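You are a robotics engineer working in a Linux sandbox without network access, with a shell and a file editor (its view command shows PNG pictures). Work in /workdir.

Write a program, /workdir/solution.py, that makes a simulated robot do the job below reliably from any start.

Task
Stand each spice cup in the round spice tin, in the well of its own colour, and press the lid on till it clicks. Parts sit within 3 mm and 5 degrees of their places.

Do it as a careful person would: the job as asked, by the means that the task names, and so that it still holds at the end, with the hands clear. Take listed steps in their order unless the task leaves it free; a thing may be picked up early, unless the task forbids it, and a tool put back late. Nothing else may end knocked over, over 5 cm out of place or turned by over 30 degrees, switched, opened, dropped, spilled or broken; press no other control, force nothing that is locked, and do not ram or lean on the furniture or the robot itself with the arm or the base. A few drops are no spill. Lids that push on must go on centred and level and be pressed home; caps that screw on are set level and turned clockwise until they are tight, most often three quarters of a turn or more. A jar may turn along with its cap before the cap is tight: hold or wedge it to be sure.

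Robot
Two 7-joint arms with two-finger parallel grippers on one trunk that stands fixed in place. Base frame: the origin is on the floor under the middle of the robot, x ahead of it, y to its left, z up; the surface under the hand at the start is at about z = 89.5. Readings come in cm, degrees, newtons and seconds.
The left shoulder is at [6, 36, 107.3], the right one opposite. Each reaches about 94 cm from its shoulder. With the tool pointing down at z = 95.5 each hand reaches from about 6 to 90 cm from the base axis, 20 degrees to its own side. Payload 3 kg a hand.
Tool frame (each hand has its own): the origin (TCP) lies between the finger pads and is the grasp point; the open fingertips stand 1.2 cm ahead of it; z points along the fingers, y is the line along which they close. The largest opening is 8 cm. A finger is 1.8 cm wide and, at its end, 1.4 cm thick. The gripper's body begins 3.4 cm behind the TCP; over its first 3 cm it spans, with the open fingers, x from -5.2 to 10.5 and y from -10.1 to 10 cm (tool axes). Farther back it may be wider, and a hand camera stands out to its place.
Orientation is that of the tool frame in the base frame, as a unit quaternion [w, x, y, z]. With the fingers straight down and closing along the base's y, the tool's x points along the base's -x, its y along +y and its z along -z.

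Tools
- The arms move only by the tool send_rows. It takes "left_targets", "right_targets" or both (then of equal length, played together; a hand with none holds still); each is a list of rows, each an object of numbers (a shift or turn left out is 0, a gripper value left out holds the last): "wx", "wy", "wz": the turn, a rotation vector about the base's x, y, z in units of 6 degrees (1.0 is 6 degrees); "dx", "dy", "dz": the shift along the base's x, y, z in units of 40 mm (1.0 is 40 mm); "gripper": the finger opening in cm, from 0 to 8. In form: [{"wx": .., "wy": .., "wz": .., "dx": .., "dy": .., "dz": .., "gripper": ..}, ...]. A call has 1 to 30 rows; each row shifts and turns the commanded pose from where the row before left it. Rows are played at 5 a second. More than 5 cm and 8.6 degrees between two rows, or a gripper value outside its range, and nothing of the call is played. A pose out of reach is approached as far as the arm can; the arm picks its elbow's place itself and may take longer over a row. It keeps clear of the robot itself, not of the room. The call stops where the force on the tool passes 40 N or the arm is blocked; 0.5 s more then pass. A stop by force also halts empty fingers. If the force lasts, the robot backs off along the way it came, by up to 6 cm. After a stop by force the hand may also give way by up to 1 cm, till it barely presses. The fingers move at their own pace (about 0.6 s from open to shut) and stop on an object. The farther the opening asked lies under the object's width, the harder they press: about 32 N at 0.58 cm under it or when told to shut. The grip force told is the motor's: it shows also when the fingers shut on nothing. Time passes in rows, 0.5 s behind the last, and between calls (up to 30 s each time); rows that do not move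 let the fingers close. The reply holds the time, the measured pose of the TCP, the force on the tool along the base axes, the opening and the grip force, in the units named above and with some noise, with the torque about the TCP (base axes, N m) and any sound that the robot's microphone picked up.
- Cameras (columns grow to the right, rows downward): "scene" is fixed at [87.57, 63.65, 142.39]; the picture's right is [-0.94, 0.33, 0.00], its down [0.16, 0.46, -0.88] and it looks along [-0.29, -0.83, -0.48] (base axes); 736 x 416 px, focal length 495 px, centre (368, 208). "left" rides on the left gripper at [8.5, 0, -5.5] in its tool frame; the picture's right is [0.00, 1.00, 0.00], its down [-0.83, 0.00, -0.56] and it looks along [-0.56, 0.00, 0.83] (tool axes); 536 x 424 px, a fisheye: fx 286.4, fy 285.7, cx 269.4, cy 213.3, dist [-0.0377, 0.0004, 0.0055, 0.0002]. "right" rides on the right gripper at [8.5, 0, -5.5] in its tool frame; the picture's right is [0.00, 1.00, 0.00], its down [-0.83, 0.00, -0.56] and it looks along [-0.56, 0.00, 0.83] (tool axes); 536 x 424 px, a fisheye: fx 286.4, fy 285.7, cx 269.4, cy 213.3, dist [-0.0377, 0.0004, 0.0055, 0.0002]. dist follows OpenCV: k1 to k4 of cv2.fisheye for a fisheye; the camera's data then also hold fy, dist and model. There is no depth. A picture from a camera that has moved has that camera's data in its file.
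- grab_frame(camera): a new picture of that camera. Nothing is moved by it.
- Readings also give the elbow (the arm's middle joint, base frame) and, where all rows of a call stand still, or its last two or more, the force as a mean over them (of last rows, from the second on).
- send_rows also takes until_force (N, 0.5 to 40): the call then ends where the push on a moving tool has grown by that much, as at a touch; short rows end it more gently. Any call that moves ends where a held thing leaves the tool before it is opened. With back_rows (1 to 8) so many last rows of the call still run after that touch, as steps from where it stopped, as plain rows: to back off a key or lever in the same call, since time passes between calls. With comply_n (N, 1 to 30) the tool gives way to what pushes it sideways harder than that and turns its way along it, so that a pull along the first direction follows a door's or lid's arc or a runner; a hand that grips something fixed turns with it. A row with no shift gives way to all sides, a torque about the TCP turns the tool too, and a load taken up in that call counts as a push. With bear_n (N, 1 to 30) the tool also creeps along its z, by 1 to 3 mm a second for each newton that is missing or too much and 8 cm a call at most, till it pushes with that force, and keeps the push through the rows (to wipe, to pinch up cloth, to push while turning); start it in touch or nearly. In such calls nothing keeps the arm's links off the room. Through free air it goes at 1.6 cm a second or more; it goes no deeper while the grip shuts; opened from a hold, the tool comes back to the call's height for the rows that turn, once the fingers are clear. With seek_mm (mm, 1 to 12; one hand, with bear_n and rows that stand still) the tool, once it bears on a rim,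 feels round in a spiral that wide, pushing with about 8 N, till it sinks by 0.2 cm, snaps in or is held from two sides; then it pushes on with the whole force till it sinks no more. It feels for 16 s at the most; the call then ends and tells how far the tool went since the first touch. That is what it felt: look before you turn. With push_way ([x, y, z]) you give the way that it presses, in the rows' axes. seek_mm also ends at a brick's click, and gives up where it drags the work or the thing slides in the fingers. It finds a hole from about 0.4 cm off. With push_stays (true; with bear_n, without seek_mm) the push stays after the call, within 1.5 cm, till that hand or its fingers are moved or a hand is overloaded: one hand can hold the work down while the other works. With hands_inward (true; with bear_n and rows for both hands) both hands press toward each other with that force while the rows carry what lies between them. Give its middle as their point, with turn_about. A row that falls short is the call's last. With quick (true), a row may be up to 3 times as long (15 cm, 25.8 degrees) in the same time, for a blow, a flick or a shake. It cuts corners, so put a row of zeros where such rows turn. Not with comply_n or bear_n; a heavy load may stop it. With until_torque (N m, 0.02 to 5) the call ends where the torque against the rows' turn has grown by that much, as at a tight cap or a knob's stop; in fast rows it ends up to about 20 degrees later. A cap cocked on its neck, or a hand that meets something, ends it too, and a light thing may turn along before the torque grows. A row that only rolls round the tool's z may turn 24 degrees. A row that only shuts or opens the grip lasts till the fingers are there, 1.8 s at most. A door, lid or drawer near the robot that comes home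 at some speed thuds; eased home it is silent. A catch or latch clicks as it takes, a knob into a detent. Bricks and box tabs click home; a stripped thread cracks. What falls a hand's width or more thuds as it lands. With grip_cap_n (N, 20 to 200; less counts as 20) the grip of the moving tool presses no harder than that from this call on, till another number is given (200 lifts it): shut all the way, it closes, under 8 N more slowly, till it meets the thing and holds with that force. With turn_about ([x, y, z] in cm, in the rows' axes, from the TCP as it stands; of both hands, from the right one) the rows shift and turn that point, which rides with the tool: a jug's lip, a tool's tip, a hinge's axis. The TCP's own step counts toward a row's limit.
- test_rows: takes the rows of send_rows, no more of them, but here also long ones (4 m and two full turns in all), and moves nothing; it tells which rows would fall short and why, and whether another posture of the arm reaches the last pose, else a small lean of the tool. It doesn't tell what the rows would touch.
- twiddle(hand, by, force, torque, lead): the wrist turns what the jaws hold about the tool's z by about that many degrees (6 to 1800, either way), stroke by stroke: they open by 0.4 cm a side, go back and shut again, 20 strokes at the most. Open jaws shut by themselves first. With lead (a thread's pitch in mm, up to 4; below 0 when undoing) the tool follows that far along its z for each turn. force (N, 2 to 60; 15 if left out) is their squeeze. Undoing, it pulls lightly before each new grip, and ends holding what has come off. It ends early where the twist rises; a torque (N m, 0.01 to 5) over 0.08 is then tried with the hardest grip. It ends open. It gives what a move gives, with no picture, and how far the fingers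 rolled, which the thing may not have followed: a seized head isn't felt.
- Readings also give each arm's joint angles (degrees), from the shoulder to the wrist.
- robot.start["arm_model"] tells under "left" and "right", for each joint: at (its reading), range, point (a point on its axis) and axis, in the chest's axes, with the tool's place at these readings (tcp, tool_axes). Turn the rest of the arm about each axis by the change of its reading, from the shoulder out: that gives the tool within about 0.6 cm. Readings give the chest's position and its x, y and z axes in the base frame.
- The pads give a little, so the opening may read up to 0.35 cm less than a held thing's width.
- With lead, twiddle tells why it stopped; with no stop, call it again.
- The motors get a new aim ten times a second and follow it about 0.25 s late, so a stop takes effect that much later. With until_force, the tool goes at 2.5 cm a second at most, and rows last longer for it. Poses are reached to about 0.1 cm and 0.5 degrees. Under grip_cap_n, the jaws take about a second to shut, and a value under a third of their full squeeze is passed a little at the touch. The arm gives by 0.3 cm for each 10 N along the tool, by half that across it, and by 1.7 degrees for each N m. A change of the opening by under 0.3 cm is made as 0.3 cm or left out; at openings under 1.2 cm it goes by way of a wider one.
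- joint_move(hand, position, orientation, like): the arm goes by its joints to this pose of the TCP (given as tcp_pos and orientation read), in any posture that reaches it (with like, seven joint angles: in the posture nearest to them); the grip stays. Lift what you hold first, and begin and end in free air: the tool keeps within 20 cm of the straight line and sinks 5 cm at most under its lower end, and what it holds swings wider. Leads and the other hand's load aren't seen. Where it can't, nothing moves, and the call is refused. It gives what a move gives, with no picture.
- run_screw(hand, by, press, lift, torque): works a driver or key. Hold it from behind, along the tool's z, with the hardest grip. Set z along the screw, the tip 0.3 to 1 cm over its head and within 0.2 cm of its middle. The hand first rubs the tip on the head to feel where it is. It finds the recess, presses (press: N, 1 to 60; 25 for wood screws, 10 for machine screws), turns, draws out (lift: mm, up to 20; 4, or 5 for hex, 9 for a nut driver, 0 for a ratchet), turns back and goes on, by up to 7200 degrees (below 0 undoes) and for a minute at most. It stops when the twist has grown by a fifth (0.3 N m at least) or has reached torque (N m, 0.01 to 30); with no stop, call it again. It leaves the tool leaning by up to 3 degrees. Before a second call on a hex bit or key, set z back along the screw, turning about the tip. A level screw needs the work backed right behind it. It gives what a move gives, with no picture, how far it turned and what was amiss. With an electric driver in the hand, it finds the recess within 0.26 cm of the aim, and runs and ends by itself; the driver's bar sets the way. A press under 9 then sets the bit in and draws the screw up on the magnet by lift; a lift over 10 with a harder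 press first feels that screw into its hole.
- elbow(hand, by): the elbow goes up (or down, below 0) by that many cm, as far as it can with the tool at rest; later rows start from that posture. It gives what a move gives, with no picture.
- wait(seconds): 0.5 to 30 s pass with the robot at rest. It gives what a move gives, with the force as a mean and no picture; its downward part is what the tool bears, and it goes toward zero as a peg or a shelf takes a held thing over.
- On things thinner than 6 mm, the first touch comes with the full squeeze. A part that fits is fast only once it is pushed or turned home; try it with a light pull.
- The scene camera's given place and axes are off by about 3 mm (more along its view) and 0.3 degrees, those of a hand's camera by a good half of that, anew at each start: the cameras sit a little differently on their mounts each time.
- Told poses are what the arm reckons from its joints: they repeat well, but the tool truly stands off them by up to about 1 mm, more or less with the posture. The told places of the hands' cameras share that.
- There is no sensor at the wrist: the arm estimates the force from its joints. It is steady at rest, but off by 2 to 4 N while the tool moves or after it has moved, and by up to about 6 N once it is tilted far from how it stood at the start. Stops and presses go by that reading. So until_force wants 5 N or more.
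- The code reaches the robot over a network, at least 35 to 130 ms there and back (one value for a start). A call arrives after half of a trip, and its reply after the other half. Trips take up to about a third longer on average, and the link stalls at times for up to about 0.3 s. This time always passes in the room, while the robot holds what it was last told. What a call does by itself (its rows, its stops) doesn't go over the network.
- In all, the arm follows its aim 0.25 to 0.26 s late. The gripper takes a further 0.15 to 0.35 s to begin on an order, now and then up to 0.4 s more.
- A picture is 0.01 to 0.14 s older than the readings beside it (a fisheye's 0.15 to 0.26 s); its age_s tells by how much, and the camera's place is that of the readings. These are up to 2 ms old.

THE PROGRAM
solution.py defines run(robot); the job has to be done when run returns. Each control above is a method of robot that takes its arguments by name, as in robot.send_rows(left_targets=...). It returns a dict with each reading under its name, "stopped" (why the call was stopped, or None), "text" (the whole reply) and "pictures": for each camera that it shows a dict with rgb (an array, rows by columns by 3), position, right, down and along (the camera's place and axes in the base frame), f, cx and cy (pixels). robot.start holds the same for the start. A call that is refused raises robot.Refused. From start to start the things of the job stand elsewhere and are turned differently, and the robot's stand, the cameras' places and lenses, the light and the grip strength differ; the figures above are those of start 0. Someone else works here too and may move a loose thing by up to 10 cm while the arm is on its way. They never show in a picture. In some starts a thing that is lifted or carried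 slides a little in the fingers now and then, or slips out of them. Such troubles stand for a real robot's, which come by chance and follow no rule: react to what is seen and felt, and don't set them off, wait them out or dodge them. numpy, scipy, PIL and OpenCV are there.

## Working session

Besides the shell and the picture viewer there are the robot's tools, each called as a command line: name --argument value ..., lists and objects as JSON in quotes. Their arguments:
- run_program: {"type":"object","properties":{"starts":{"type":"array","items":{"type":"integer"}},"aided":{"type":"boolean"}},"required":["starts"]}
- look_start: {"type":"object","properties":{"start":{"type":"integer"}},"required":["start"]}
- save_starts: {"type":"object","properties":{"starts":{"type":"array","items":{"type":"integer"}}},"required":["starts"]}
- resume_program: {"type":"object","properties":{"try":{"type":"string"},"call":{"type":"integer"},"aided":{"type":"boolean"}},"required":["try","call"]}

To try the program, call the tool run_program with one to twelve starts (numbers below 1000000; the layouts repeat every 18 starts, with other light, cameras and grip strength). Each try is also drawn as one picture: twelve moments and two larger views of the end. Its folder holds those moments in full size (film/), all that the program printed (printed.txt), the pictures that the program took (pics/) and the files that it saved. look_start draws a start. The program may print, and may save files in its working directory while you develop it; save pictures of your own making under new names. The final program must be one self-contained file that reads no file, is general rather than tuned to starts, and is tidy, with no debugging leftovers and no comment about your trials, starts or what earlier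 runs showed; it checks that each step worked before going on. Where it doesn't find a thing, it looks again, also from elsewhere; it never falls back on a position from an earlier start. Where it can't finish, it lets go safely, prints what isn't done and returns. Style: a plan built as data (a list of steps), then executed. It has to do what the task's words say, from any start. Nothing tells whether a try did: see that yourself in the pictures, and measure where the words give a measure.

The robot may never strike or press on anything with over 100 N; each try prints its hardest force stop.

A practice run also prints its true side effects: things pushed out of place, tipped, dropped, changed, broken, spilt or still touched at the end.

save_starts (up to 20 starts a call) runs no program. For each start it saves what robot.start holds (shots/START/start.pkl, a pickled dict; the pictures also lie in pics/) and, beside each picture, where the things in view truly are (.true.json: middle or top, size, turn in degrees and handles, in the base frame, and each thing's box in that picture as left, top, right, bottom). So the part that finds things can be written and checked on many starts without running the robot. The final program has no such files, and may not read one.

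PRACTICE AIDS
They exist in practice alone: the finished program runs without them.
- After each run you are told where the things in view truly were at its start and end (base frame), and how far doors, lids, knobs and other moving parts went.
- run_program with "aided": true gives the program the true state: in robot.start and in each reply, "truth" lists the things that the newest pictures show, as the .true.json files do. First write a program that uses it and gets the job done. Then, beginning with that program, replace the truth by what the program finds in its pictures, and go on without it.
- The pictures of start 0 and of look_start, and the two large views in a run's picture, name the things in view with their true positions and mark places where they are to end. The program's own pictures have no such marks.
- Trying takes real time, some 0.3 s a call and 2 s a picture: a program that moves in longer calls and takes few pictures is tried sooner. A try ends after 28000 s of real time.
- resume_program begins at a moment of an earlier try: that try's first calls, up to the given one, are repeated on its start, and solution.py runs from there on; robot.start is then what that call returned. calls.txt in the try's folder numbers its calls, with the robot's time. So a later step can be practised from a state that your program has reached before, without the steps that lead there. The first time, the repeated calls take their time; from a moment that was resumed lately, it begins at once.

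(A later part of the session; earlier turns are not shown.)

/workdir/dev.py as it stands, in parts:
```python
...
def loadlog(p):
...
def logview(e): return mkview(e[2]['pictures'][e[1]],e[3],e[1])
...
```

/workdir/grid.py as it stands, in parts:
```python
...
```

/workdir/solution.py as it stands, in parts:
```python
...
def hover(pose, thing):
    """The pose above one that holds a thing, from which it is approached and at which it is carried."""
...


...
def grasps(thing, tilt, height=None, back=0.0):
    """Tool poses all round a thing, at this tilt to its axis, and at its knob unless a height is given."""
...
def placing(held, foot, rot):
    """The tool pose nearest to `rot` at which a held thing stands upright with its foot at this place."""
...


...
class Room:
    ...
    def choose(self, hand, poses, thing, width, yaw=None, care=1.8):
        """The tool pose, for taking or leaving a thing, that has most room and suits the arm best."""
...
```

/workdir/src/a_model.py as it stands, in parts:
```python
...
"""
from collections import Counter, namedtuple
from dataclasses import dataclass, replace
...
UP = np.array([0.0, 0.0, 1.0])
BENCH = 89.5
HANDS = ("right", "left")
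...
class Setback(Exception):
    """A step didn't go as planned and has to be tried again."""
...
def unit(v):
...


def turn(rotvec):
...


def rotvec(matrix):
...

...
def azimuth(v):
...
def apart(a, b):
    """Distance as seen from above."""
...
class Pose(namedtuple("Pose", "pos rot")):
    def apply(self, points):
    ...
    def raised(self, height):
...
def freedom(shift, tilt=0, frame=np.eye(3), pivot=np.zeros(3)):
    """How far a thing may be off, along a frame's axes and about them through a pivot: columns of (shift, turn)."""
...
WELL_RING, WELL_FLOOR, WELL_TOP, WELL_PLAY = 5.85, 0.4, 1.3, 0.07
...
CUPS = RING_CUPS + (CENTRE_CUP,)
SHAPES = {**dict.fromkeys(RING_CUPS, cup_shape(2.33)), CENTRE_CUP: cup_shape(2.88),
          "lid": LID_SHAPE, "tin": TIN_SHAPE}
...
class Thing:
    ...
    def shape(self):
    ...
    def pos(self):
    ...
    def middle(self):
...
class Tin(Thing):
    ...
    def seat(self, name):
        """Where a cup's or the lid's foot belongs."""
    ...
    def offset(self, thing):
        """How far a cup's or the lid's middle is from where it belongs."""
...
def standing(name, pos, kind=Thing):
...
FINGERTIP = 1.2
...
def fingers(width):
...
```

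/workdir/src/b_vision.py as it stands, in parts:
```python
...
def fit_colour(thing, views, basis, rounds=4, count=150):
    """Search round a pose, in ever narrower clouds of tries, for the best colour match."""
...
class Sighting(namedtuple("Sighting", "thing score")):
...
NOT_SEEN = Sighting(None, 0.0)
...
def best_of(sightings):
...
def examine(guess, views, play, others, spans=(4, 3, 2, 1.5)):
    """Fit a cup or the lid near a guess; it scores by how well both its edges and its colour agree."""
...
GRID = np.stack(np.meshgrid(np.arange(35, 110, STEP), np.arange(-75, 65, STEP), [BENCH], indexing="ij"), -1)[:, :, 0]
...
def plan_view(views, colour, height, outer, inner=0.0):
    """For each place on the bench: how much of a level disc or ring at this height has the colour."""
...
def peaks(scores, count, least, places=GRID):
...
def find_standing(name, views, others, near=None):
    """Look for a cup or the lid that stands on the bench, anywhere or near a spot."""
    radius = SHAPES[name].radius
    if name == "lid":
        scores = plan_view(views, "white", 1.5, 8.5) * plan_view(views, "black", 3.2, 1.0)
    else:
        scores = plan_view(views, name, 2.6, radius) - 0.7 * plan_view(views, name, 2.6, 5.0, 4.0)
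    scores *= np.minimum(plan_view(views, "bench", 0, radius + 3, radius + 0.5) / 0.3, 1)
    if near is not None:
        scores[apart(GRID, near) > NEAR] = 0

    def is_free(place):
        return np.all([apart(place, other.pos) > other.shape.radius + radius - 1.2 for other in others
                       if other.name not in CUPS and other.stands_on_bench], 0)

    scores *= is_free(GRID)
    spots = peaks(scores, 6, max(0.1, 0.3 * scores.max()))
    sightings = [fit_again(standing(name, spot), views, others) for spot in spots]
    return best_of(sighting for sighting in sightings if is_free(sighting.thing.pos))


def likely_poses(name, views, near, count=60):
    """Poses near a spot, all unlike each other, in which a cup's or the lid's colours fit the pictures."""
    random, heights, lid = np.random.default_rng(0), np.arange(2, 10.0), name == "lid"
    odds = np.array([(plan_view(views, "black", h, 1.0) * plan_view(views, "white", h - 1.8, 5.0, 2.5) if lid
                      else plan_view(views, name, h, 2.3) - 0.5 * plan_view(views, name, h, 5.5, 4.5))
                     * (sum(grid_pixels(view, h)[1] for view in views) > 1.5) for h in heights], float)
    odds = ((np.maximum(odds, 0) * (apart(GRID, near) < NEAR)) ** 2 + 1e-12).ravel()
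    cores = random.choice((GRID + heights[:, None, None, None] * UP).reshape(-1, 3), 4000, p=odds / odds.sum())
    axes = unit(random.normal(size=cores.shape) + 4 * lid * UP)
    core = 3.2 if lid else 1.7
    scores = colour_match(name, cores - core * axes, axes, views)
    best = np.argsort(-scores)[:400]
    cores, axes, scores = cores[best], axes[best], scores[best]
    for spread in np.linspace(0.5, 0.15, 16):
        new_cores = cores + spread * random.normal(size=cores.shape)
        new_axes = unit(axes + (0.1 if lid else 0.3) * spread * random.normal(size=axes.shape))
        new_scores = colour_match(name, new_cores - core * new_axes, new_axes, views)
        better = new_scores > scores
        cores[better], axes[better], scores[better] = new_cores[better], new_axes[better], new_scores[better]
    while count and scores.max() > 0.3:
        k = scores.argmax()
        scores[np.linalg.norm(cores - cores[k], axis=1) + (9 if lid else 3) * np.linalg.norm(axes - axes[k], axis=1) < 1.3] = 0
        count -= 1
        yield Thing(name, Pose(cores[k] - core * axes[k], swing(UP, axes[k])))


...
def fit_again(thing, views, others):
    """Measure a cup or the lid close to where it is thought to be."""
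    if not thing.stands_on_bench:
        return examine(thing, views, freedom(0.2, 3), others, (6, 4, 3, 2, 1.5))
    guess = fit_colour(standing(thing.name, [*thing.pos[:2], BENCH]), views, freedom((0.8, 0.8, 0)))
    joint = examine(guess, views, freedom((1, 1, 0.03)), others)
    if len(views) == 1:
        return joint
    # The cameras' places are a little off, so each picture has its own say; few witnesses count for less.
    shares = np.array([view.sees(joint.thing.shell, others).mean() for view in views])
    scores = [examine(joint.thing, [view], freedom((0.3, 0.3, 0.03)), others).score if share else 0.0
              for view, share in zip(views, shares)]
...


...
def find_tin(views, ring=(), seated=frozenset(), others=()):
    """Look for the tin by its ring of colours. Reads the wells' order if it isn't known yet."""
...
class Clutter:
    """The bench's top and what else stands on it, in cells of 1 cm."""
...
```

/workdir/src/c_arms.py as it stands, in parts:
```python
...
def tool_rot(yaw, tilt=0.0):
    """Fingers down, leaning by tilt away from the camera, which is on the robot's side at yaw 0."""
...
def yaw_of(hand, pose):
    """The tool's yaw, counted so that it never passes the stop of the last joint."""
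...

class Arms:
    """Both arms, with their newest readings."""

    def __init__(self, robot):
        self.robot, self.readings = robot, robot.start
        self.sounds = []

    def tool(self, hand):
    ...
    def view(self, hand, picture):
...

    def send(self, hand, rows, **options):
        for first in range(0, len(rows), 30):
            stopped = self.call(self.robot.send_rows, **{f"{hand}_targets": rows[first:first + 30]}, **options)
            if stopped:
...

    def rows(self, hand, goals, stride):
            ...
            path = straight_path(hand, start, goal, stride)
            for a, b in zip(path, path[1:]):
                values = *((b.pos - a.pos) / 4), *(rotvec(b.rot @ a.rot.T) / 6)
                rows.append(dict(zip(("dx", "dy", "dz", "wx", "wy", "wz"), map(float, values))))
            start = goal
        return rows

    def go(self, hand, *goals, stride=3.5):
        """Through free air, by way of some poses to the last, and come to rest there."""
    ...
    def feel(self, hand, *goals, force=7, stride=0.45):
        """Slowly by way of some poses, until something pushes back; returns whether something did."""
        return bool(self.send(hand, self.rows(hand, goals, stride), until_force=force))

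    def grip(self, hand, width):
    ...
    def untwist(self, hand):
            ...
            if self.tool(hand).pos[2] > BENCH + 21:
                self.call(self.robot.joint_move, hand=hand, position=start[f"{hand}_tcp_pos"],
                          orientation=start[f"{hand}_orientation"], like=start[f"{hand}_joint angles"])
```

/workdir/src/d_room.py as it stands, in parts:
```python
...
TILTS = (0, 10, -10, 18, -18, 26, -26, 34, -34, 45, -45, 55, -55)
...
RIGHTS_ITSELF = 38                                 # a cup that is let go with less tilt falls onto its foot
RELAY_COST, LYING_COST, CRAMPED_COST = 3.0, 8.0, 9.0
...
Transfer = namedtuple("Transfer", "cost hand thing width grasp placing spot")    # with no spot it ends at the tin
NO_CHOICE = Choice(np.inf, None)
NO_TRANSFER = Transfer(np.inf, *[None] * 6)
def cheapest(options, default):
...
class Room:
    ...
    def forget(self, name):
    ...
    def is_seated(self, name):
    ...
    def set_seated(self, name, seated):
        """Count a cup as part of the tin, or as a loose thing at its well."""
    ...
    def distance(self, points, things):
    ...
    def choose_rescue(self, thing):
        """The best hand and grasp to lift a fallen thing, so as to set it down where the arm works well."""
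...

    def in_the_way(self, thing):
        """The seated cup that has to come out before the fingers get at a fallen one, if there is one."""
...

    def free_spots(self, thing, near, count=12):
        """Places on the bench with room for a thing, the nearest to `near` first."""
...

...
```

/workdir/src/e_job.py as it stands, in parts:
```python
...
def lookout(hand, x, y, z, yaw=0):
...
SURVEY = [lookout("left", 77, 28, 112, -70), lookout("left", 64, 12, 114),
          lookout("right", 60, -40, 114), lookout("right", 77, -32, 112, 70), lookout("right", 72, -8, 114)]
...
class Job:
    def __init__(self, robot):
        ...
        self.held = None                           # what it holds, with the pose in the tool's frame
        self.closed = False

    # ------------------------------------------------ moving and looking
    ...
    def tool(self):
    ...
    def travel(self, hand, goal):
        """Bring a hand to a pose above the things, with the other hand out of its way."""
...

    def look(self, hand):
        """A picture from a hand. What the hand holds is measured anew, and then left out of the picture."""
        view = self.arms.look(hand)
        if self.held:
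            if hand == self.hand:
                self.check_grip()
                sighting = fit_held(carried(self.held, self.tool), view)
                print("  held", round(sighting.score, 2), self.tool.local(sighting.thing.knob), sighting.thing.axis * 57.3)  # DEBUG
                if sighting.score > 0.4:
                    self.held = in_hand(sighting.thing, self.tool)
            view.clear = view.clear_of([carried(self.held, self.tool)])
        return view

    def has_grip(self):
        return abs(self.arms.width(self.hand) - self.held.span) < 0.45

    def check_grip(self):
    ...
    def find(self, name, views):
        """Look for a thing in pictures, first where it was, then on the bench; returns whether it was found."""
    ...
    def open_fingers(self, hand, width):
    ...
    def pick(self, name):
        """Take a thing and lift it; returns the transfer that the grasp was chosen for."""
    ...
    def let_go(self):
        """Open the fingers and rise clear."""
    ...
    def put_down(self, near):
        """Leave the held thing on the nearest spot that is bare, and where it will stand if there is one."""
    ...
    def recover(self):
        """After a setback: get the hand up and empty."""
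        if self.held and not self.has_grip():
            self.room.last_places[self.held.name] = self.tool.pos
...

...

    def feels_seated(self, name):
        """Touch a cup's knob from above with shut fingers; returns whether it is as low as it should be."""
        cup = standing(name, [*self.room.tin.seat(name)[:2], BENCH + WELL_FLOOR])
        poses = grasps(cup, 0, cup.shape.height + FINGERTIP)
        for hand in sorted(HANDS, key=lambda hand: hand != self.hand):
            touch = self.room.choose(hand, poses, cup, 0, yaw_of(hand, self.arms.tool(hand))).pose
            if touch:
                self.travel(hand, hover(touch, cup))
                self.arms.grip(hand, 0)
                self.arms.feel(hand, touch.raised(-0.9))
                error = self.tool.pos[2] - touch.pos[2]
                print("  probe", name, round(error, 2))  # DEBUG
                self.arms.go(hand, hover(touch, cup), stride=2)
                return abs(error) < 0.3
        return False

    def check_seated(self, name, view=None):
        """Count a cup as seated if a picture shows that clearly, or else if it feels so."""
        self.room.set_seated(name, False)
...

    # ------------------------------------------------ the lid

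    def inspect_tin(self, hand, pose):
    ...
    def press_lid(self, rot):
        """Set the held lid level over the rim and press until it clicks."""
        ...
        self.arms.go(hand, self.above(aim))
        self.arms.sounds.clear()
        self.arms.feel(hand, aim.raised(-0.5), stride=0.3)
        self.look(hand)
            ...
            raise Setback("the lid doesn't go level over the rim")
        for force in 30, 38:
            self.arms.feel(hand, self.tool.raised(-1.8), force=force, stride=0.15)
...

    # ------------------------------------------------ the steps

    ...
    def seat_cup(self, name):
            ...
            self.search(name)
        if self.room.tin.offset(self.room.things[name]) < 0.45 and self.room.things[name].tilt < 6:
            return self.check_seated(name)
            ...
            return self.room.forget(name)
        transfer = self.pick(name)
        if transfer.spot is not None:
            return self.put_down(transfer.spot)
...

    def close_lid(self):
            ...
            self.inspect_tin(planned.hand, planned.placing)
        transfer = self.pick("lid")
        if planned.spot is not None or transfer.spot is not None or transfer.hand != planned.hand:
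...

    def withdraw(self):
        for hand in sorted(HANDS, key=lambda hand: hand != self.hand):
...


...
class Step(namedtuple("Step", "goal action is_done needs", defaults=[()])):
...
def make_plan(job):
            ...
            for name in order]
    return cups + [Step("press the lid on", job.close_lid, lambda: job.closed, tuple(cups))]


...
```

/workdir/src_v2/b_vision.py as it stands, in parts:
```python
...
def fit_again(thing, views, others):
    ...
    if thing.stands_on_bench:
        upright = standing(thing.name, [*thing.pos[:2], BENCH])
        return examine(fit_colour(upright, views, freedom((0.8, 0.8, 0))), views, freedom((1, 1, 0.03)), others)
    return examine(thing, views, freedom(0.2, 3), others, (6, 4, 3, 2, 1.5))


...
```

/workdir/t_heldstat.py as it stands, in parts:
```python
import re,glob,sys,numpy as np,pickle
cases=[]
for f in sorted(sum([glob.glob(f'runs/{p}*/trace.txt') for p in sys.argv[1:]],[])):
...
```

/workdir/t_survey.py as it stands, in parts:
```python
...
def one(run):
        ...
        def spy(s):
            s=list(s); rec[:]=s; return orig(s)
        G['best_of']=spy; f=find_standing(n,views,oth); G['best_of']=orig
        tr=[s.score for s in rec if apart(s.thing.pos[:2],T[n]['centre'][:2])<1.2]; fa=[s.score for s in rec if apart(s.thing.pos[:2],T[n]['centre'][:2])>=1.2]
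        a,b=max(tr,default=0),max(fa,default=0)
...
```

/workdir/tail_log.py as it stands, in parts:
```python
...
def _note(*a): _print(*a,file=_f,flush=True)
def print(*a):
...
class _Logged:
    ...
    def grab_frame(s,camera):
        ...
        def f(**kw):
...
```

View /workdir/view/show.png

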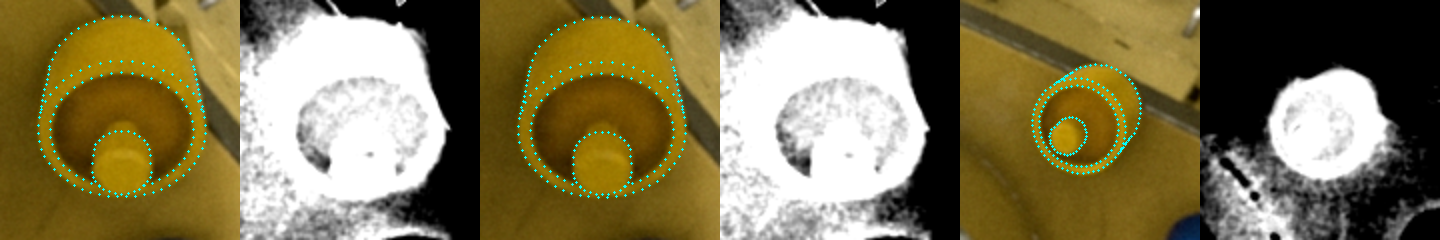

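```bash
cd /workdir && python - <<'E'
p='src/b_vision.py'; s=open(p).read()
s=s.replace('''    guess = fit_colour(standing(thing.name, [*thing.pos[:2], BENCH]), views, freedom((0.8, 0.8, 0)))
    joint = examine(guess, views, freedom((1, 1, 0.03)), others)
''','''    upright = standing(thing.name, [*thing.pos[:2], BENCH])
    guesses = upright, fit_colour(upright, views, freedom((0.8, 0.8, 0)))
    joint = best_of(examine(guess, views, freedom((1, 1, 0.03)), others) for guess in guesses)
''')
open(p,'w').write(s)

p='src/c_arms.py'; s=open(p).read()
s=s.replace('''        self.sounds = []
''','''        self.clicks = 0                            # how many have been heard
''')
s=s.replace('''    def look(self, hand):
        return self.view(hand, self.robot.grab_frame(camera=hand)["pictures"][hand])

    def call(self, control, **arguments):
        """Make a move; returns why it was stopped, if it was."""
        try:
            self.readings = control(**arguments)
        except self.robot.Refused as refusal:
            raise Setback(f"the robot refused a move ({refusal})") from None
        self.sounds += [line for line in self.readings["text"].splitlines() if line.startswith("heard")]
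        return self.readings["stopped"]
''','''    def look(self, hand):
        return self.view(hand, self.call(self.robot.grab_frame, camera=hand)["pictures"][hand])

    def call(self, control, **arguments):
        try:
            reply = control(**arguments)
        except self.robot.Refused as refusal:
            raise Setback(f"the robot refused a call ({refusal})") from None
        self.clicks += len(re.findall(r"heard:.*(?:snap|click)", reply["text"]))
        return reply

    def move(self, control, **arguments):
        """Returns why the move was stopped, if it was."""
        self.readings = self.call(control, **arguments)
        return self.readings["stopped"]
''')
s=s.replace("stopped = self.call(self.robot.send_rows,","stopped = self.move(self.robot.send_rows,")
s=s.replace("                self.call(self.robot.joint_move,","                self.move(self.robot.joint_move,")
s=s.replace('''        return bool(self.send(hand, self.rows(hand, goals, stride), until_force=force))
''','''        stopped = self.send(hand, self.rows(hand, goals, stride), until_force=force)
        given = self.tool(hand).pos - goals[-1].pos
        if not stopped and np.linalg.norm(given) > 0.5:    # the arm has given way and still presses
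            self.send(hand, [row(given / 2)] * 2)
        return bool(stopped)
''')
s=s.replace('''            for a, b in zip(path, path[1:]):
                values = *((b.pos - a.pos) / 4), *(rotvec(b.rot @ a.rot.T) / 6)
                rows.append(dict(zip(("dx", "dy", "dz", "wx", "wy", "wz"), map(float, values))))
''','''            rows += [row(b.pos - a.pos, b.rot @ a.rot.T) for a, b in zip(path, path[1:])]
''')
s=s.replace('''class Arms:
''','''def row(shift, rot=np.eye(3)):
    return dict(zip(("dx", "dy", "dz", "wx", "wy", "wz"), map(float, [*shift / 4, *rotvec(rot) / 6])))


class Arms:
''')
open(p,'w').write(s)

p='src/a_model.py'; s=open(p).read()
s=s.replace("from collections import","import re\nfrom collections import",1)
open(p,'w').write(s)

p='src/e_job.py'; s=open(p).read()
s=s.replace('''        self.closed = False
''','''        self.clicks_before_lid = np.inf            # how many had been heard when the lid was last lifted
        self.closed = False
''',1)
old=s[s.index("    def feels_seated(self, name):"):s.index("    def check_seated(self")]
new='''    def feels_seated(self, name):
        """Touch a cup's or the lid's knob from above with shut fingers; returns whether it is as low as it should be."""
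        tin = self.room.tin
        thing = standing(name, tin.seat(name) + (BENCH - tin.pos[2]) * UP)
        poses = grasps(thing, 0, thing.shape.height + FINGERTIP)
        for hand in sorted(HANDS, key=lambda hand: hand != self.hand):
            touch = self.room.choose(hand, poses, thing, 0, yaw_of(hand, self.arms.tool(hand))).pose
            if touch:
                self.travel(hand, hover(touch, thing))
                self.arms.grip(hand, 0)
                self.arms.feel(hand, touch.raised(-0.9))
                error = self.tool.pos[2] - touch.pos[2]
                print("  probe", name, round(error, 2))  # DEBUG
                self.arms.go(hand, hover(touch, thing), stride=2)
                return abs(error) < 0.3
        return False

'''
s=s.replace(old,new)
s=s.replace('''        self.arms.sounds.clear()
''','')
old=s[s.index("        for force in 30, 38:"):s.index("    # ------------------------------------------------ the steps")]
new='''        for force in 30, 36:
            self.arms.feel(hand, self.tool.raised(-3.5), force=force, stride=0.15)
            print("  lid", self.tool.pos - aim.pos, self.arms.clicks)  # DEBUG
            if self.lid_has_clicked():
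                return
        raise Setback("the lid doesn't click")

    def lid_has_clicked(self):
        return self.arms.clicks > self.clicks_before_lid

'''
s=s.replace(old,new)
old=s[s.index('''        transfer = self.pick("lid")'''):s.index("    def withdraw(self):")]
new='''        self.clicks_before_lid = self.arms.clicks
        transfer = self.pick("lid")
        if planned.spot is not None or transfer.spot is not None or transfer.hand != planned.hand:
            return self.put_down(self.tool.pos if transfer.spot is None else transfer.spot)
        self.press_lid(planned.placing.rot)
        self.let_go()

    def check_lid(self):
        """Count the tin as closed if a picture shows the lid level and home, or else if it feels so."""
        tin = self.room.tin
        seen = fit_again(standing("lid", tin.seat("lid")), [self.look(self.hand)], [])
        print("  lid seen", round(seen.score, 2), seen.thing.pos - tin.seat("lid"), round(seen.thing.tilt, 1))  # DEBUG
        self.closed = seen.is_sure and tin.offset(seen.thing) < 0.5 and seen.thing.tilt < 2 or self.feels_seated("lid")
        if not self.closed:
            raise Setback("the lid doesn't sit level on the tin")

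'''
s=s.replace(old,new)
s=s.replace('''        """After a setback: get the hand up and empty."""
''','''        """After a setback: get the hand up and empty. A lid that has clicked would take the tin along."""
        if self.held and self.lid_has_clicked():
            self.let_go()
''')
s=s.replace('''    return cups + [Step("press the lid on", job.close_lid, lambda: job.closed, tuple(cups))]
''','''    lid = Step("press the lid on till it clicks", job.close_lid, job.lid_has_clicked, tuple(cups))
    return [*cups, lid, Step("make sure that the lid is home", job.check_lid, lambda: job.closed, (lid,))]
''')
open(p,'w').write(s)
E
python mk.py tail_log.py; grep -n "sounds" solution.py; python - <<'E'
import pickle
L=pickle.load(open('/workdir/runs/011_start13/log.pkl','rb')); e=L[10][2]; print(list(e.keys())); print(repr(e['text'][:600]))
E
```

```text
1712 lines
['stopped', 'text', 'taken', 'pictures']
'taken'
```

```bash
cd /workdir && python - <<'E'
p='src/c_arms.py'; s=open(p).read()
old=s[s.index("    def look(self, hand):"):s.index("    def send(self, hand")]
new='''    def look(self, hand):
        return self.view(hand, self.robot.grab_frame(camera=hand)["pictures"][hand])

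    def call(self, control, **arguments):
        """Make a move; returns why it was stopped, if it was."""
        try:
            self.readings = control(**arguments)
        except self.robot.Refused as refusal:
            raise Setback(f"the robot refused a move ({refusal})") from None
        self.clicks += len(re.findall("heard:.*(?:snap|click)", self.readings["text"]))
        return self.readings["stopped"]

'''
s=s.replace(old,new).replace("self.move(self.robot.","self.call(self.robot.")
open(p,'w').write(s)
E
n=$(grep -n "don't hold" runs/011_start15/trace.txt | head -1| cut -d: -f1); sed -n "$((n-12)),$((n+16))p" runs/011_start15/trace.txt | sed 's/array//g' | cut -c1-170 | grep -v "pic "; grep -c anyhow runs/011*/trace.txt | tr '\n' ' ' | sed 's/runs.011_//g; s/.trace.txt//g'; grep -h "short" runs/011*/trace.txt | grep "^  short" | tr -d '[]' | awk '{print $4}' | sort -n | awk '{a[NR]=$1} END{print "\n",NR,a[1],a[int(NR*.1)],a[int(NR/2)],a[int(NR*.9)],a[NR-2],a[NR-1],a[NR]}'
```

```text
  lay [66.   0.  89.5] 0.0 0 0
   [132] t=289.2 l n=24 [66.28, 0.01, 94.14] w 1.4 F [-0.1, 0.4, 0.0] {'until_force': 7} ["stopped in row 22 (left hand): the force on the tool changed by as much as was 
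   [133] t=290.2 l n=1 [66.21, -0.06, 94.15] w 2.38 F [-0.2, 1.3, -0.2]  
   [134] t=292.5 l n=9 [66.2, 0.05, 101.22] w 2.38 F [-0.5, 1.4, -0.8]  
  transfer black right Thing 1.06 None 50 lean 0 rel 0 gap [1.14] 3.5
   [135] t=294.7 r n=1 [46.06, -45.99, 116.0] w 3.47 F [-1.3, 0.9, -1.0]  
   [136] t=299.3 l n=20 [45.91, 45.9, 116.08] w 2.38 F [0.4, -0.6, 0.2]  
   [137] t=303.9 r n=20 [66.02, 0.04, 101.25] w 3.47 F [-1.5, -0.8, -1.7]  
  find black 0.8 (([66.21, -0.17, 89.49]), 0)
   [139] t=308.9 r n=21 [66.22, -0.21, 94.07] w 3.47 F [-0.9, -0.5, -1.4] {'until_force': 7} 
   [140] t=310.0 r n=1 [66.22, -0.22, 94.06] w 0.0 F [-0.4, -0.8, -1.4]  
Trying to stand the black cup in its well: the fingers don't hold the black cup.
   [141] t=311.1 r n=1 [66.22, -0.21, 94.07] w 2.3 F [-0.4, -1.0, -1.3]  
   [142] t=313.9 r n=11 [66.2, -0.19, 105.55] w 2.3 F [-1.3, -0.7, -2.2]  
   [143] t=316.2 r n=9 [61.96, 8.91, 110.99] w 2.3 F [-0.9, -0.7, -1.5]  
   [145] t=318.9 r n=10 [58.49, -4.87, 110.95] w 2.3 F [-3.8, -0.2, -1.4]  
   [147] t=321.6 r n=10 [72.16, -8.28, 111.02] w 2.3 F [-0.6, -0.1, -1.9]  
  find tin 0.86 (([ 70.88, -15.54,  89.56]), 0)
  anyhow 0.73 (([73.79, -2.98, 91.93]), 0)
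  find black 0.73 (([73.79, -2.98, 89.48]), 0)
  transfer black right Thing 1.06 None 50 lean 0 rel 0 gap [1.14] 3.5
   [149] t=328.8 r n=1 [72.16, -8.28, 111.02] w 3.51 F [-0.5, -0.1, -2.1]  
   [150] t=331.1 r n=9 [73.89, -3.0, 101.37] w 3.51 F [-0.6, 1.7, -1.4]  
  find black 0.75 (([73.82, -2.97, 89.5 ]), 0)
start13:1 start14:1 start15:29 start16:4 start17:0 start18:1 start21:0 start23:0 start26:0 start27:1 start28:0 start29:0 
 96 -0.14 -0.07 0. 0.7 0.79 0.84 0.89
```

```bash
cd /workdir && grep -n -E "  find|anyhow|Trying|Done|transfer" runs/011_start16/trace.txt | grep -v "find tin" | sed 's/array//g' | cut -c1-110 | head -40
```

```text
14:  find lid 0.84 (([ 68.57, -35.99,  89.46]), 0)
15:  find yellow 0.61 (([54.61, 21.53, 89.46]), 0)
16:  find red 0.83 (([78.47, -2.09, 89.45]), 0)
17:  find green 0.83 (([84.37, 15.99, 89.45]), 0)
18:  find blue 0.26 (([86.81, -5.81, 89.49]), 0)
26:  anyhow 0.4 (([ 60.3 , -18.1 ,  92.25]), 5)
34:  anyhow 0.27 (([ 60.55, -18.03,  92.18]), 4)
35:  find blue 0.27 (([ 60.73, -18.04,  89.73]), 4)
43:  anyhow 0.25 (([ 60.5 , -17.99,  92.23]), 2)
44:  find blue 0.25 (([ 60.43, -17.98,  89.78]), 2)
52:  anyhow 0.87 (([63.94, 21.42, 91.96]), 0)
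53:  find blue 0.87 (([63.94, 21.42, 89.51]), 0)
54:  find purple 0.78 (([60.24, -2.54, 89.5 ]), 0)
55:  find black 0.77 (([74.28,  6.07, 89.45]), 0)
56:  find white 0.81 (([62.83,  5.52, 89.45]), 0)
57:  find orange 0.87 (([73.64, 20.66, 89.43]), 0)
58:Done: find the tin, its lid and the cups.
59:  transfer purple right Thing 1.13 None 50 lean 0 rel 0 gap [1.16] 3.5
63:  find purple 0.92 (([60.43, -2.59, 89.51]), 0)
82:Done: stand the purple cup in its well.
83:  transfer red right Thing 1.13 None 0 lean 10 rel 10 gap [0.85] 3.5
87:  find red 0.92 (([78.55, -2.13, 89.49]), 0)
106:Done: stand the red cup in its well.
107:  transfer white left Thing 0.69 None -50 lean 0 rel 0 gap [2.83] 3.5
112:  find white 0.92 (([62.93,  5.82, 89.48]), 0)
131:Done: stand the white cup in its well.
132:  transfer black right Thing 1.34 None 50 lean 10 rel 10 gap [1.62] 3.5
137:  find black 0.81 (([74.45,  5.96, 89.5 ]), 0)
156:Done: stand the black cup in its well.
157:  transfer green left Thing 1.59 None -50 lean 10 rel 10 gap [0.97] 3.5
162:  find green 0.86 (([84.46, 16.18, 89.46]), 0)
181:Done: stand the green cup in its well.
182:  transfer blue right Thing 1.31 None 60 lean 10 rel 10 gap [1.56] 3.5
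187:  find blue 0.94 (([64.03, 21.36, 89.49]), 0)
206:Done: stand the blue cup in its well.
207:  transfer orange left Thing 0.99 None -30 lean 10 rel 10 gap [3.28] 3.5
212:  find orange 0.98 (([73.64, 20.9 , 89.42]), 0)
231:Done: stand the orange cup in its well.
232:  transfer yellow right Thing 1.31 None 70 lean 0 rel 0 gap [3.31] 3.5
237:  find yellow 0.86 (([54.79, 21.62, 89.51]), 0)
```

```bash
cd /workdir && cat > t_miss.py <<'E'
from dev import *
import sys
L=loadlog(sys.argv[1]); views=[logview(L[k]) for k in (1,0,3,4,5,6,7)]
name=sys.argv[2]; P=np.array([*map(float,sys.argv[3].split(',')),BENCH]); radius=SHAPES[name].radius
tin=find_tin(views).thing; oth=[tin]
a=plan_view(views, name, 2.6, radius); b=plan_view(views, name, 2.6, 5.0, 4.0); c=plan_view(views, "bench", 0, radius + 3, radius + 0.5)
k=np.unravel_index(apart(GRID,P).argmin(),a.shape); print('at truth',a[k],b[k],c[k], fit_again(standing(name,P),views,oth).score)
s=(a-.7*b)*np.minimum(c/.3,1)*(apart(GRID,tin.pos)>8.75+radius-1.2)
for p in peaks(s,10,.1):
    k=np.unravel_index(apart(GRID,p).argmin(),a.shape); f=fit_again(standing(name,p),views,oth); print(p,'%.2f'%s[k],f.thing.pos,'%.2f'%f.score)
E
OMP_NUM_THREADS=1 python t_miss.py 011_start16 blue 64,21.4; OMP_NUM_THREADS=1 python t_black.py 011_start16 blue 64,21.4 0 1 3 4 5 6 7;  OMP_NUM_THREADS=1 python t_miss.py 007_start3 white 53.5,-13.1
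```

```text
at truth 0.4152699 0.011911438 0.8503506 0.7224152188726615
[ 87.5 -67.   89.5] 0.65 [ 86.4  -65.59  89.5 ] 0.22
[87.  -5.  89.5] 0.58 [86.8  -5.81 89.49] 0.25
[107.5 -13.   89.5] 0.55 [108.7  -13.32  89.5 ] 0.19
[102.5 -11.5  89.5] 0.53 [102.68 -12.08  89.5 ] 0.16
[105.  -19.   89.5] 0.46 [103.38 -18.95  89.51] 0.15
[109.5   1.5  89.5] 0.43 [109.52   1.33  89.5 ] 0.15
[64.  21.5 89.5] 0.41 [63.83 21.25 89.46] 0.72
[98.  -2.  89.5] 0.21 [98.07 -1.82 89.5 ] 0.12
[ 99.5 -18.5  89.5] 0.17 [100.48 -19.61  89.5 ] 0.13
[90.5  3.5 89.5] 0.15 [90.17  4.09 89.49] 0.04
0 left sup 0.72 col 0.75 [63.78 21.16 89.49] hsv [210.39   0.51   0.22 208.73   0.64   0.26 210.26   0.56   0.28]
1 right sup 0.00 col 0.00 [64.  21.4 89.5] hsv [208.74   0.68   0.32 206.63   0.73   0.29 186.18   0.4    0.15]
3 left sup 0.84 col 0.38 [63.93 21.68 89.49] hsv [ 61.16   0.43   0.08 203.4    0.72   0.16 206.55   0.28   0.2 ]
4 left sup 0.88 col 0.85 [63.82 21.2  89.48] hsv [186.96   0.08   0.28 213.92   0.41   0.29 162.77   0.05   0.22]
5 right sup 0.00 col 0.00 [64.  21.4 89.5] hsv [0. 0. 0. 0. 0. 0. 0. 0. 0.]
6 right sup 0.00 col 0.00 [64.  21.4 89.5] hsv [ 61.51   0.16   0.39  63.44   0.16   0.38 231.26   0.35   0.09]
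7 right sup 0.87 col 0.79 [63.85 21.58 89.49] hsv [210.14   0.6    0.35 207.73   0.7    0.27 205.85   0.48   0.14]
at truth 0.92693603 0.32532775 0.50273466 0.6632197893260837
[109.5   6.   89.5] 0.98 [107.83   5.6   89.5 ] 0.16
[100.5 -51.5  89.5] 0.78 [100.58 -52.38  89.5 ] 0.13
[49.  39.5 89.5] 0.77 [49.02 39.39 89.5 ] 0.26
[49.  55.5 89.5] 0.76 [48.66 55.71 89.5 ] 0.26
[49.  44.5 89.5] 0.75 [48.73 45.7  89.5 ] 0.24
[49.  29.5 89.5] 0.74 [48.9  29.24 89.49] 0.33
[ 53.  -13.   89.5] 0.73 [ 53.53 -13.15  89.6 ] 0.67
[49.  17.5 89.5] 0.72 [48.89 17.73 89.49] 0.33
[109.5  27.   89.5] 0.71 [111.36  26.82  89.5 ] 0.27
[ 49.  -43.5  89.5] 0.67 [ 48.95 -43.61  89.5 ] 0.28
```

```bash
cd /workdir && python - <<'E'
p='src/b_vision.py'; s=open(p).read()
old=s[s.index("    scores *= is_free(GRID)"):s.index("def likely_poses")]
new='''    best = NOT_SEEN
    for spot in peaks(scores * is_free(GRID), 16, 0.12):
        sighting = fit_again(standing(name, spot), views, others)
        if is_free(sighting.thing.pos):
            best = best_of([best, sighting])
        if best.score > 0.65:
            break
    return best


'''
s=s.replace(old,new); open(p,'w').write(s)
s=open('t_survey.py').read()
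s=s.replace("s=list(s); rec[:]=s; return orig(s)","s=list(s)\n            if sys._getframe(1).f_code.co_name=='find_standing': rec.append(s[-1])\n            return orig(s)")
open('t_survey.py','w').write(s)
E
OMP_NUM_THREADS=1 python t_survey.py 011 007_start3 010_start9
```

```text
011_start13  tin 0.73 lid 79/0   yel 71/0   red 76/0   gre 81/16  blu 79/25  pur 80/0   bla 80/0   whi 85/15  ora 86/0   7s
011_start14  tin 0.82 lid 89/0   yel 74/0   red 83/0   gre 79/0   blu 72/27  pur 81/0   bla 72/0   whi 86/0   ora 88/0   6s
011_start15  tin 0.82 lid 84/0   yel 81/0   red 82/0   gre 85/0   blu 83/25  pur 80/0   bla 77/0   whi 79/15  ora 90/0   6s
011_start16  tin 0.74 lid 84/0   yel 61/0   red 84/0   gre 82/11  blu 72/25  pur 77/0   bla 79/0   whi 82/0   ora 86/0   7s
011_start17  tin 0.88 lid 90/0   yel 64/0   red 82/0   gre 82/0   blu 68/22  pur 79/0   bla 76/0   whi 87/0   ora 91/0   6s
011_start18  tin 0.74 lid 67/0   yel 80/0   red 83/32  gre 87/27  blu 79/23  pur 84/0   bla 77/0   whi 83/0   ora 86/0   6s
011_start21  tin 0.88 lid 92/0   yel 69/0   red 84/0   gre 86/6   blu 77/30  pur 85/0   bla 80/0   whi 76/15  ora 86/0   7s
011_start23  tin 0.67 lid 86/0   yel 68/0   red 83/0   gre 84/0   blu 70/21  pur 73/0   bla 74/0   whi 80/0   ora 84/0   6s
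011_start26  tin 0.77 lid 79/20  yel 67/0   red 83/0   gre 85/18  blu 74/25  pur 81/0   bla 78/0   whi 85/0   ora 89/0   6s
011_start27  tin 0.81 lid 83/0   yel 73/0   red 75/0   gre 79/0   blu 74/23  pur 73/0   bla 71/0   whi 85/0   ora 80/0   5s
011_start28  tin 0.79 lid 77/0   yel 64/0   red 75/33  gre 81/24  blu 77/19  pur 77/0   bla 78/0   whi 83/0   ora 84/0   6s
011_start29  tin 0.75 lid 88/0   yel 76/0   red 81/0   gre 87/0   blu 83/22  pur 84/0   bla 79/0   whi 83/0   ora 88/0   6s
007_start3   tin 0.84 lid 91/0   yel 59/0   red 87/0   gre 84/17  blu 83/26  pur 85/0   bla 80/0   whi 67/33  ora 89/0   8s
010_start9   tin 0.73 lid 81/0   yel 62/0   red 80/0   gre 83/0   blu 74/23  pur 77/0   bla 75/0   whi 84/0   ora 78/0   6s
```

```bash
cd /workdir && for f in runs/00[89]*/trace.txt runs/010*/trace.txt; do n=$(grep -n "no grasp" $f | head -1 | cut -d: -f1); [ -z "$n" ] && continue; echo "== $f $(grep -c 'no grasp' $f)"; head -$n $f | grep -E "INJECT|  find|Trying|transfer|take out|^   \[[0-9]+\] t=" | grep -v "find tin" | tail -7 | sed 's/array//g' | cut -c1-130; done; cat t_rescue.py | head -30
```

```text
== runs/008_start1/trace.txt 38
   [105] t=234.4 l n=21 [74.23, 21.52, 101.84] w 3.46 F [-0.2, 2.0, 0.1]  
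  find red 0.18 (([72.49, 18.13, 89.5 ]), 0)
   [107] t=240.3 l n=25 [73.81, 20.74, 112.02] w 3.46 F [1.5, 1.2, -0.5]  
   [109] t=243.8 l n=14 [73.75, 20.75, 111.98] w 3.46 F [0.8, 0.8, -1.5]  
   [111] t=247.3 l n=14 [73.71, 20.76, 112.02] w 3.46 F [0.9, 0.4, -0.3]  
  find red 0.89 (([66.74, -9.63, 92.83]), 107)
Trying to stand the red cup in its well: no grasp has room enough.
== runs/008_start2/trace.txt 33
   [353] t=869.5 r n=1 [59.41, -28.93, 104.39] w 2.3 F [-0.3, 0.9, -2.8]  
   [354] t=871.4 r n=6 [59.44, -28.92, 105.52] w 2.3 F [-0.8, 0.6, -2.0]  
   [355] t=874.8 r n=14 [59.46, -28.9, 112.04] w 2.3 F [0.3, 0.2, -2.8]  
   [357] t=878.4 r n=14 [59.38, -28.88, 112.02] w 2.3 F [0.7, 1.3, -1.6]  
   [359] t=882.0 r n=14 [59.39, -28.93, 111.98] w 2.3 F [-0.4, 0.3, -1.1]  
  find blue 0.94 (([100.12,  -4.88,  97.1 ]), 62)
Trying to stand the blue cup in its well: no grasp has room enough.
== runs/008_start4/trace.txt 36
   [40] t=86.5 r n=1 [65.6, -15.91, 104.28] w 2.3 F [0.2, -0.4, -1.1]  
   [41] t=88.2 r n=6 [65.61, -15.91, 105.52] w 2.3 F [0.1, -1.0, -0.9]  
   [42] t=91.2 r n=12 [65.58, -15.92, 112.0] w 2.3 F [0.8, 0.0, -1.7]  
   [44] t=94.7 r n=14 [65.63, -15.95, 112.0] w 2.3 F [0.6, -1.4, -0.4]  
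   [46] t=98.2 r n=14 [65.64, -15.91, 112.03] w 2.3 F [0.0, -0.7, -1.6]  
  find red 0.65 (([ 84.2 , -50.41,  92.31]), 41)
Trying to stand the red cup in its well: no grasp has room enough.
== runs/008_start6/trace.txt 18
   [24] t=60.9 r n=1 [60.43, -8.86, 104.31] w 2.31 F [0.8, 0.3, -1.0]  
   [25] t=62.7 r n=6 [60.42, -8.86, 105.5] w 2.31 F [0.3, -0.3, -1.4]  
   [26] t=66.3 r n=15 [60.37, -8.87, 111.96] w 2.31 F [0.5, 0.2, -1.7]  
   [28] t=69.8 r n=14 [60.47, -8.83, 112.01] w 2.31 F [0.7, 0.1, -1.3]  
   [30] t=73.4 r n=14 [60.45, -8.82, 112.01] w 2.31 F [0.9, 0.0, -0.5]  
  find blue 0.91 (([ 81.74, -47.04,  96.48]), 168)
Trying to stand the blue cup in its well: no grasp has room enough.
== runs/009_start4/trace.txt 7
  find black 0.31 (([106.2 ,  -7.83,  89.5 ]), 0)
   [437] t=1072.8 r n=19 [45.94, -45.86, 115.99] w 2.33 F [0.6, 0.8, -0.9]  
   [438] t=1075.6 l n=11 [62.07, 39.87, 111.01] w 2.33 F [-0.6, -0.2, 0.6]  
   [440] t=1078.3 l n=10 [51.06, 30.97, 111.02] w 2.33 F [-0.4, 0.5, 1.1]  
   [442] t=1081.0 l n=10 [59.92, 19.95, 111.01] w 2.33 F [0.1, -0.5, 0.7]  
  find black 0.64 (([94.25, 52.08, 89.5 ]), 0)
Trying to stand the black cup in its well: no grasp has room enough.
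== runs/010_start5/trace.txt 2
   [219] t=559.8 r n=10 [63.81, -29.32, 110.94] w 2.82 F [-0.2, -1.3, 0.2]  
  find black 0.45 (([ 65.  , -16.61,  93.07]), 49)
   [221] t=567.8 r n=12 [75.26, -10.81, 111.03] w 2.82 F [0.1, -1.1, 0.3]  
   [223] t=570.5 r n=10 [67.51, -22.63, 110.96] w 2.82 F [0.0, 0.3, 0.7]  
   [225] t=573.2 r n=10 [79.42, -30.35, 111.03] w 2.82 F [0.4, -1.2, 0.1]  
  find black 0.53 (([ 67.1 , -14.6 ,  92.75]), 110)
Trying to stand the black cup in its well: no grasp has room enough.
== runs/010_start7/trace.txt 1
  find black 0.32 (([48.77, -2.46, 89.5 ]), 0)
   [289] t=722.3 l n=23 [46.03, 45.96, 116.07] w 2.8 F [-0.8, -0.7, -0.5]  
   [290] t=726.5 r n=18 [55.61, -2.41, 110.91] w 2.39 F [-0.4, -1.3, -1.0]  
   [292] t=729.3 r n=10 [50.79, -15.78, 110.97] w 2.39 F [0.3, 0.5, -0.2]  
   [294] t=732.0 r n=10 [63.94, -20.68, 111.02] w 2.39 F [-1.1, 0.8, 0.0]  
  find black 0.54 (([ 61.31, -11.91,  93.46]), 116)
Trying to stand the black cup in its well: no grasp has room enough.
from t_cases import *
F=pickle.load(open('true_fits.pkl','rb'))
def go(i):
    c=C[i]; views,tin,others=setup(c)
    L=loadlog(c['run']); T0={}
    sv=[logview(L[k]) for k in (0,1,3,4,5,6,7)]
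    for e in L[:8]:
        for t in e[2].get('truth') or []:
            if short(t['name']): T0[short(t['name'])]=t
    R=Room(); R.clutter=Clutter(sv,[standing(n,[*t['centre'][:2],BENCH]) for n,t in T0.items()])
    R.things={t.name:t for t in others}; th=Thing(c['name'],Pose(*F[i])); R.things[th.name]=th
    out=f'{i:2d} {th.name:7s} tilt {th.tilt:3.0f} r {apart(th.middle,tin.pos):4.1f} z {th.middle[2]-BENCH:.1f} seated {len(tin.seated)}'
    for k in range(3):
        t0=time.time()
        while nb:=R.in_the_way(th):
            out+=' -'+nb; R.things['tin']=replace(R.tin,seated=R.tin.seated-{nb})
        try: t=R.choose_next_move(th)
        except Setback as e: return out+' NONE'
        held=in_hand(t.thing,t.grasp)
        out+=f"\n     {t.hand[0]} {type(t.thing).__name__[:5]} cost {t.cost:.1f} lean {lean_of(t.grasp):.0f} rel {angle_between(held.axis,-UP):.0f} h {th.pose.local(t.grasp.pos)[2]:.1f} gap {R.gaps([t.grasp],t.width,th.name)[0]:.2f} {time.time()-t0:.1f}s"
        if t.spot is None: break
        t0=time.time()
        for n,spot in enumerate(R.free_spots(held,t.spot)):
            ch=R.choose_laying(t.hand,held,spot,yaw_of(t.hand,t.grasp))
            if n==0: first=ch,spot
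            if ch.cost<LYING_COST: break
        else: (ch,spot),n=first,0
        th=carried(held,ch.pose)
        out+=f" -> spot{n} {spot[:2]} cost {ch.cost:.1f} lean {lean_of(ch.pose):.0f} tilt {th.tilt:.0f} {time.time()-t0:.1f}s"
        if th.tilt<RIGHTS_ITSELF: break
```

```bash
cd /workdir && python - <<'E'
p='src/d_room.py'; s=open(p).read()
old=s[s.index("    def in_the_way(self, thing):"):s.index("    def free_spots(self")]
new='''    def in_the_way(self, cup):
        """The seated cup that is nearest to a fallen one, if it leaves no room for a finger."""
        gaps = {name: cup.distance(standing(name, self.tin.seat(name)).shell).min() for name in self.tin.seated}
        return min((name for name in gaps if gaps[name] < 2.5), key=gaps.get, default=None)

    def choose_nudge(self, cup):
        """How shut fingers best push a lying cup's knob aside, to turn it in line with the tin's middle."""
        across, outward = unit(np.cross(cup.axis, UP)), unit((cup.middle - self.tin.pos) * [1, 1, 0])
        knob = np.r_[cup.knob[:2], max(cup.knob[2] - 0.7, self.tin.pos[2] + WELL_TOP + 0.2) + FINGERTIP]
        options = []
        for way, hand in product((across, -across), HANDS) if cup.tilt > RIGHTS_ITSELF else ():
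            poses = [Pose(knob - 2.5 * way + beyond * cup.axis * [1, 1, 0], tool_rot(azimuth(way) + yaw, tilt))
                     for beyond in (0, 0.4) for yaw in (-90, 90) for tilt in TILTS[:7]]
            cost, pose = self.choose(hand, [pose for pose in poses if cup.distance(pose.apply(fingers(0))).min() > 0], cup, 0)
            options.append(Nudge(cost - 2 * (way @ outward) * (cup.axis @ outward), hand, pose, 2.6 * way))
        return cheapest(options, Nudge(np.inf, *[None] * 3))

'''
s=s.replace(old,new)
s=s.replace('''NO_CHOICE = Choice''','''Nudge = namedtuple("Nudge", "cost hand pose shift")
NO_CHOICE = Choice''',1)
open(p,'w').write(s)

p='src/e_job.py'; s=open(p).read()
old=s[s.index("        if self.room.tin.offset(self.room.things[name]) < 0.45"):s.index("        transfer = self.pick(name)\n        if transfer.spot is not None:")]
new='''        cup = self.room.things[name]
        if self.room.tin.offset(cup) < 0.45 and cup.tilt < 6:
            return self.check_seated(name)
        if not cup.stands_on_bench and self.make_room(cup):
            return self.room.forget(name)
'''
s=s.replace(old,new)
s=s.replace('''    # ------------------------------------------------ the lid
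''','''    def make_room(self, cup):
        """If a fallen cup is hard to get at, take its neighbour out or push it round; returns whether that was done."""
        room = self.room
        excess = room.choose_rescue(cup).cost - CRAMPED_COST
        neighbour, nudge = room.in_the_way(cup), room.choose_nudge(cup)
        print("  make room", round(excess, 1), neighbour, nudge.cost, nudge.hand, nudge.shift)  # DEBUG
        if neighbour and excess > 0:
            room.set_seated(neighbour, False)
            self.put_down(self.pick(neighbour).spot)
        elif max(nudge.cost, 0) < excess:
            room.shunned.append(nudge.pose)
            self.open_fingers(nudge.hand, 0)
            self.travel(nudge.hand, hover(nudge.pose, cup))
            room.forget(cup.name)
            if not self.arms.feel(nudge.hand, nudge.pose):
                self.arms.feel(nudge.hand, Pose(nudge.pose.pos + nudge.shift, nudge.pose.rot))
            self.arms.go(nudge.hand, hover(self.tool, cup), stride=2)
        else:
            return False
        return True

    # ------------------------------------------------ the lid
''')
open(p,'w').write(s)
E
cat > tail_resume.py <<'E'
# test only: begin in the middle of a try; the tin's state comes from the truth
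_N=dict(turmeric='yellow',chilli='red',elachi='green',salt='white',jeera='blue',pepper='black',cloves='purple',masala='orange')
def _survey(self):
    T={}; grab=self.arms.robot.grab_frame
    def spy(camera):
        r=grab(camera=camera); T.update({t['name']:t for t in r.get('truth') or []}); return r
    self.arms.robot.grab_frame=spy
    for hand in HANDS:
        t=self.arms.tool(hand)
        if t.pos[2]<108: self.arms.go(hand,t.raised(109-t.pos[2]))
    views=[]
    for hand,pose in SURVEY+[lookout('left',56,24,116),lookout('right',62,-28,122)]:
        self.travel(hand,pose); views.append(self.look(hand))
    t=T['spice tin']; tin=Tin('tin',Pose(np.array([*t['centre'][:2],BENCH]),turn((t['yaw']+90)*UP)),('yellow','red','green','white','blue','black','purple'))
    C={_N[n.split()[0]]:v for n,v in T.items() if n.split()[0] in _N and n.endswith(' cup')}
    self.room.things['tin']=replace(tin,seated=frozenset(n for n,v in C.items() if v['tilt']<4 and apart(v['centre'],tin.seat(n))<.3))
    _note('  seated',self.room.tin.seated)
    self.find('tin',views)
    for n in ('lid',*CUPS):
        if n not in self.room.tin.seated and not self.find(n,views): self.room.last_places[n]=np.array(C[n]['centre']) if n in C else tin.pos
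    self.room.clutter=Clutter(views,self.room.things.values())
    self.t0=self.arms.readings['clock']
Job.survey=_survey
def make_plan(job):
    room=job.room; order=[n for n in CUPS if n not in room.things and not room.is_seated(n)]
    return [Step(f"stand the {name} cup in its well", partial(job.seat_cup, name), partial(room.is_seated, name)) for name in order]
_search=Job.search
def _s(self,name):
    if self.arms.readings['clock']>self.t0+450: raise SystemError('test time is up')
    _search(self,name)
Job.search=_s
E
python mk.py tail_log.py tail_resume.py; grep -n "^2[12][0-9] " runs/010_start5/calls.txt | head -3
```

```text
1775 lines
210:210 539.4 s grab_frame
211:211 542.0 s send_rows
212:212 542.1 s grab_frame
```

resume_program --try "010_start5" --call 226 --aided true

```text
start 5: the program crashed; ended at 573 s after 0 calls; force stops 0; side effects: none; picture: runs/012_start5/film.png
truly, at the start (base frame, cm): spice tin middle [67.6, -10.0, 92.3], turned -93.0 degrees; turmeric cup middle [63.5, 19.1, 91.9], turned -90.0 degrees; chilli cup middle [59.5, 10.4, 91.9], turned 42.0 degrees; elachi cup middle [73.5, 16.9, 91.9], turned -7.0 degrees; salt cup middle [78.9, 29.8, 91.9], turned 86.0 degrees; jeera cup middle [61.5, 3.3, 91.9], turned -91.0 degrees; pepper cup middle [69.3, 30.4, 91.9], turned 117.0 degrees; cloves cup middle [82.5, -1.6, 91.9], turned 70.0 degrees; masala cup middle [80.5, 8.8, 91.9], turned 159.0 degrees; spice tin lid middle [69.0, -32.7, 91.5], turned -174.0 degrees
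truly, at the end (base frame, cm): spice tin middle [67.6, -10.1, 92.3], turned -93.0 degrees; turmeric cup middle [73.5, -10.4, 92.3], turned -119.0 degrees; chilli cup middle [71.5, -5.7, 92.3], turned 67.0 degrees; elachi cup middle [66.5, -4.3, 92.3], turned -28.0 degrees; salt cup middle [78.9, 29.8, 91.9], turned 86.0 degrees; jeera cup middle [64.8, 6.2, 91.9], turned -126.0 degrees; pepper cup middle [65.4, -15.6, 92.2], turned -98.0 degrees; cloves cup middle [71.1, -14.8, 92.3], turned 1.0 degrees; masala cup middle [67.7, -10.0, 92.3], turned 149.0 degrees; spice tin lid middle [69.0, -32.7, 91.5], turned -174.0 degrees; dial middle [90.0, -39.0, 94.3], turned to 0.0 degrees (shut 0.0, open 355.0); kitchen timer middle [90.0, -39.0, 91.2], turned -90.0 degrees; water jug middle [95.0, -4.3, 97.0], turned 90.0 degrees; fourth bench drawer middle [77.9, -21.3, 76.2], slid to 0.0 (shut 0.0, open 39.0); enamel mug middle [93.0, -58.1, 93.8], turned 90.0 degrees; teaspoon middle [82.5, -67.3, 89.8], turned 90.0 degrees
truly, parts that move: third bench drawer slides from 0 (shut) to 390 (open) mm: 0 at the start, 0 to 0 on the way, 0 at the end; roti press lid turns from 0 (shut) to 100 (open) degrees: 100 at the start, 100 to 100 on the way, 100 at the end; dial turns from 0 (shut) to 355 (open) degrees: 0 at the start, 0 to 0 on the way, 0 at the end; fourth bench drawer slides from 0 (shut) to 390 (open) mm: 0 at the start, 0 to 0 on the way, 0 at the end
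Traceback (most recent call last):
  File "solution.py", line 1736, in run
    r=_Logged(robot)
  File "solution.py", line 1721, in __init__
    s.log=[('start',c,dict(pictures={c:robot.start['pictures'][c]},truth=robot.start.get('truth')),s._st()) for c in ('left','right','scene')]
                                       ~~~~~~~~~~~~~~~~~~~~~~~^^^
KeyError: 'left'
```

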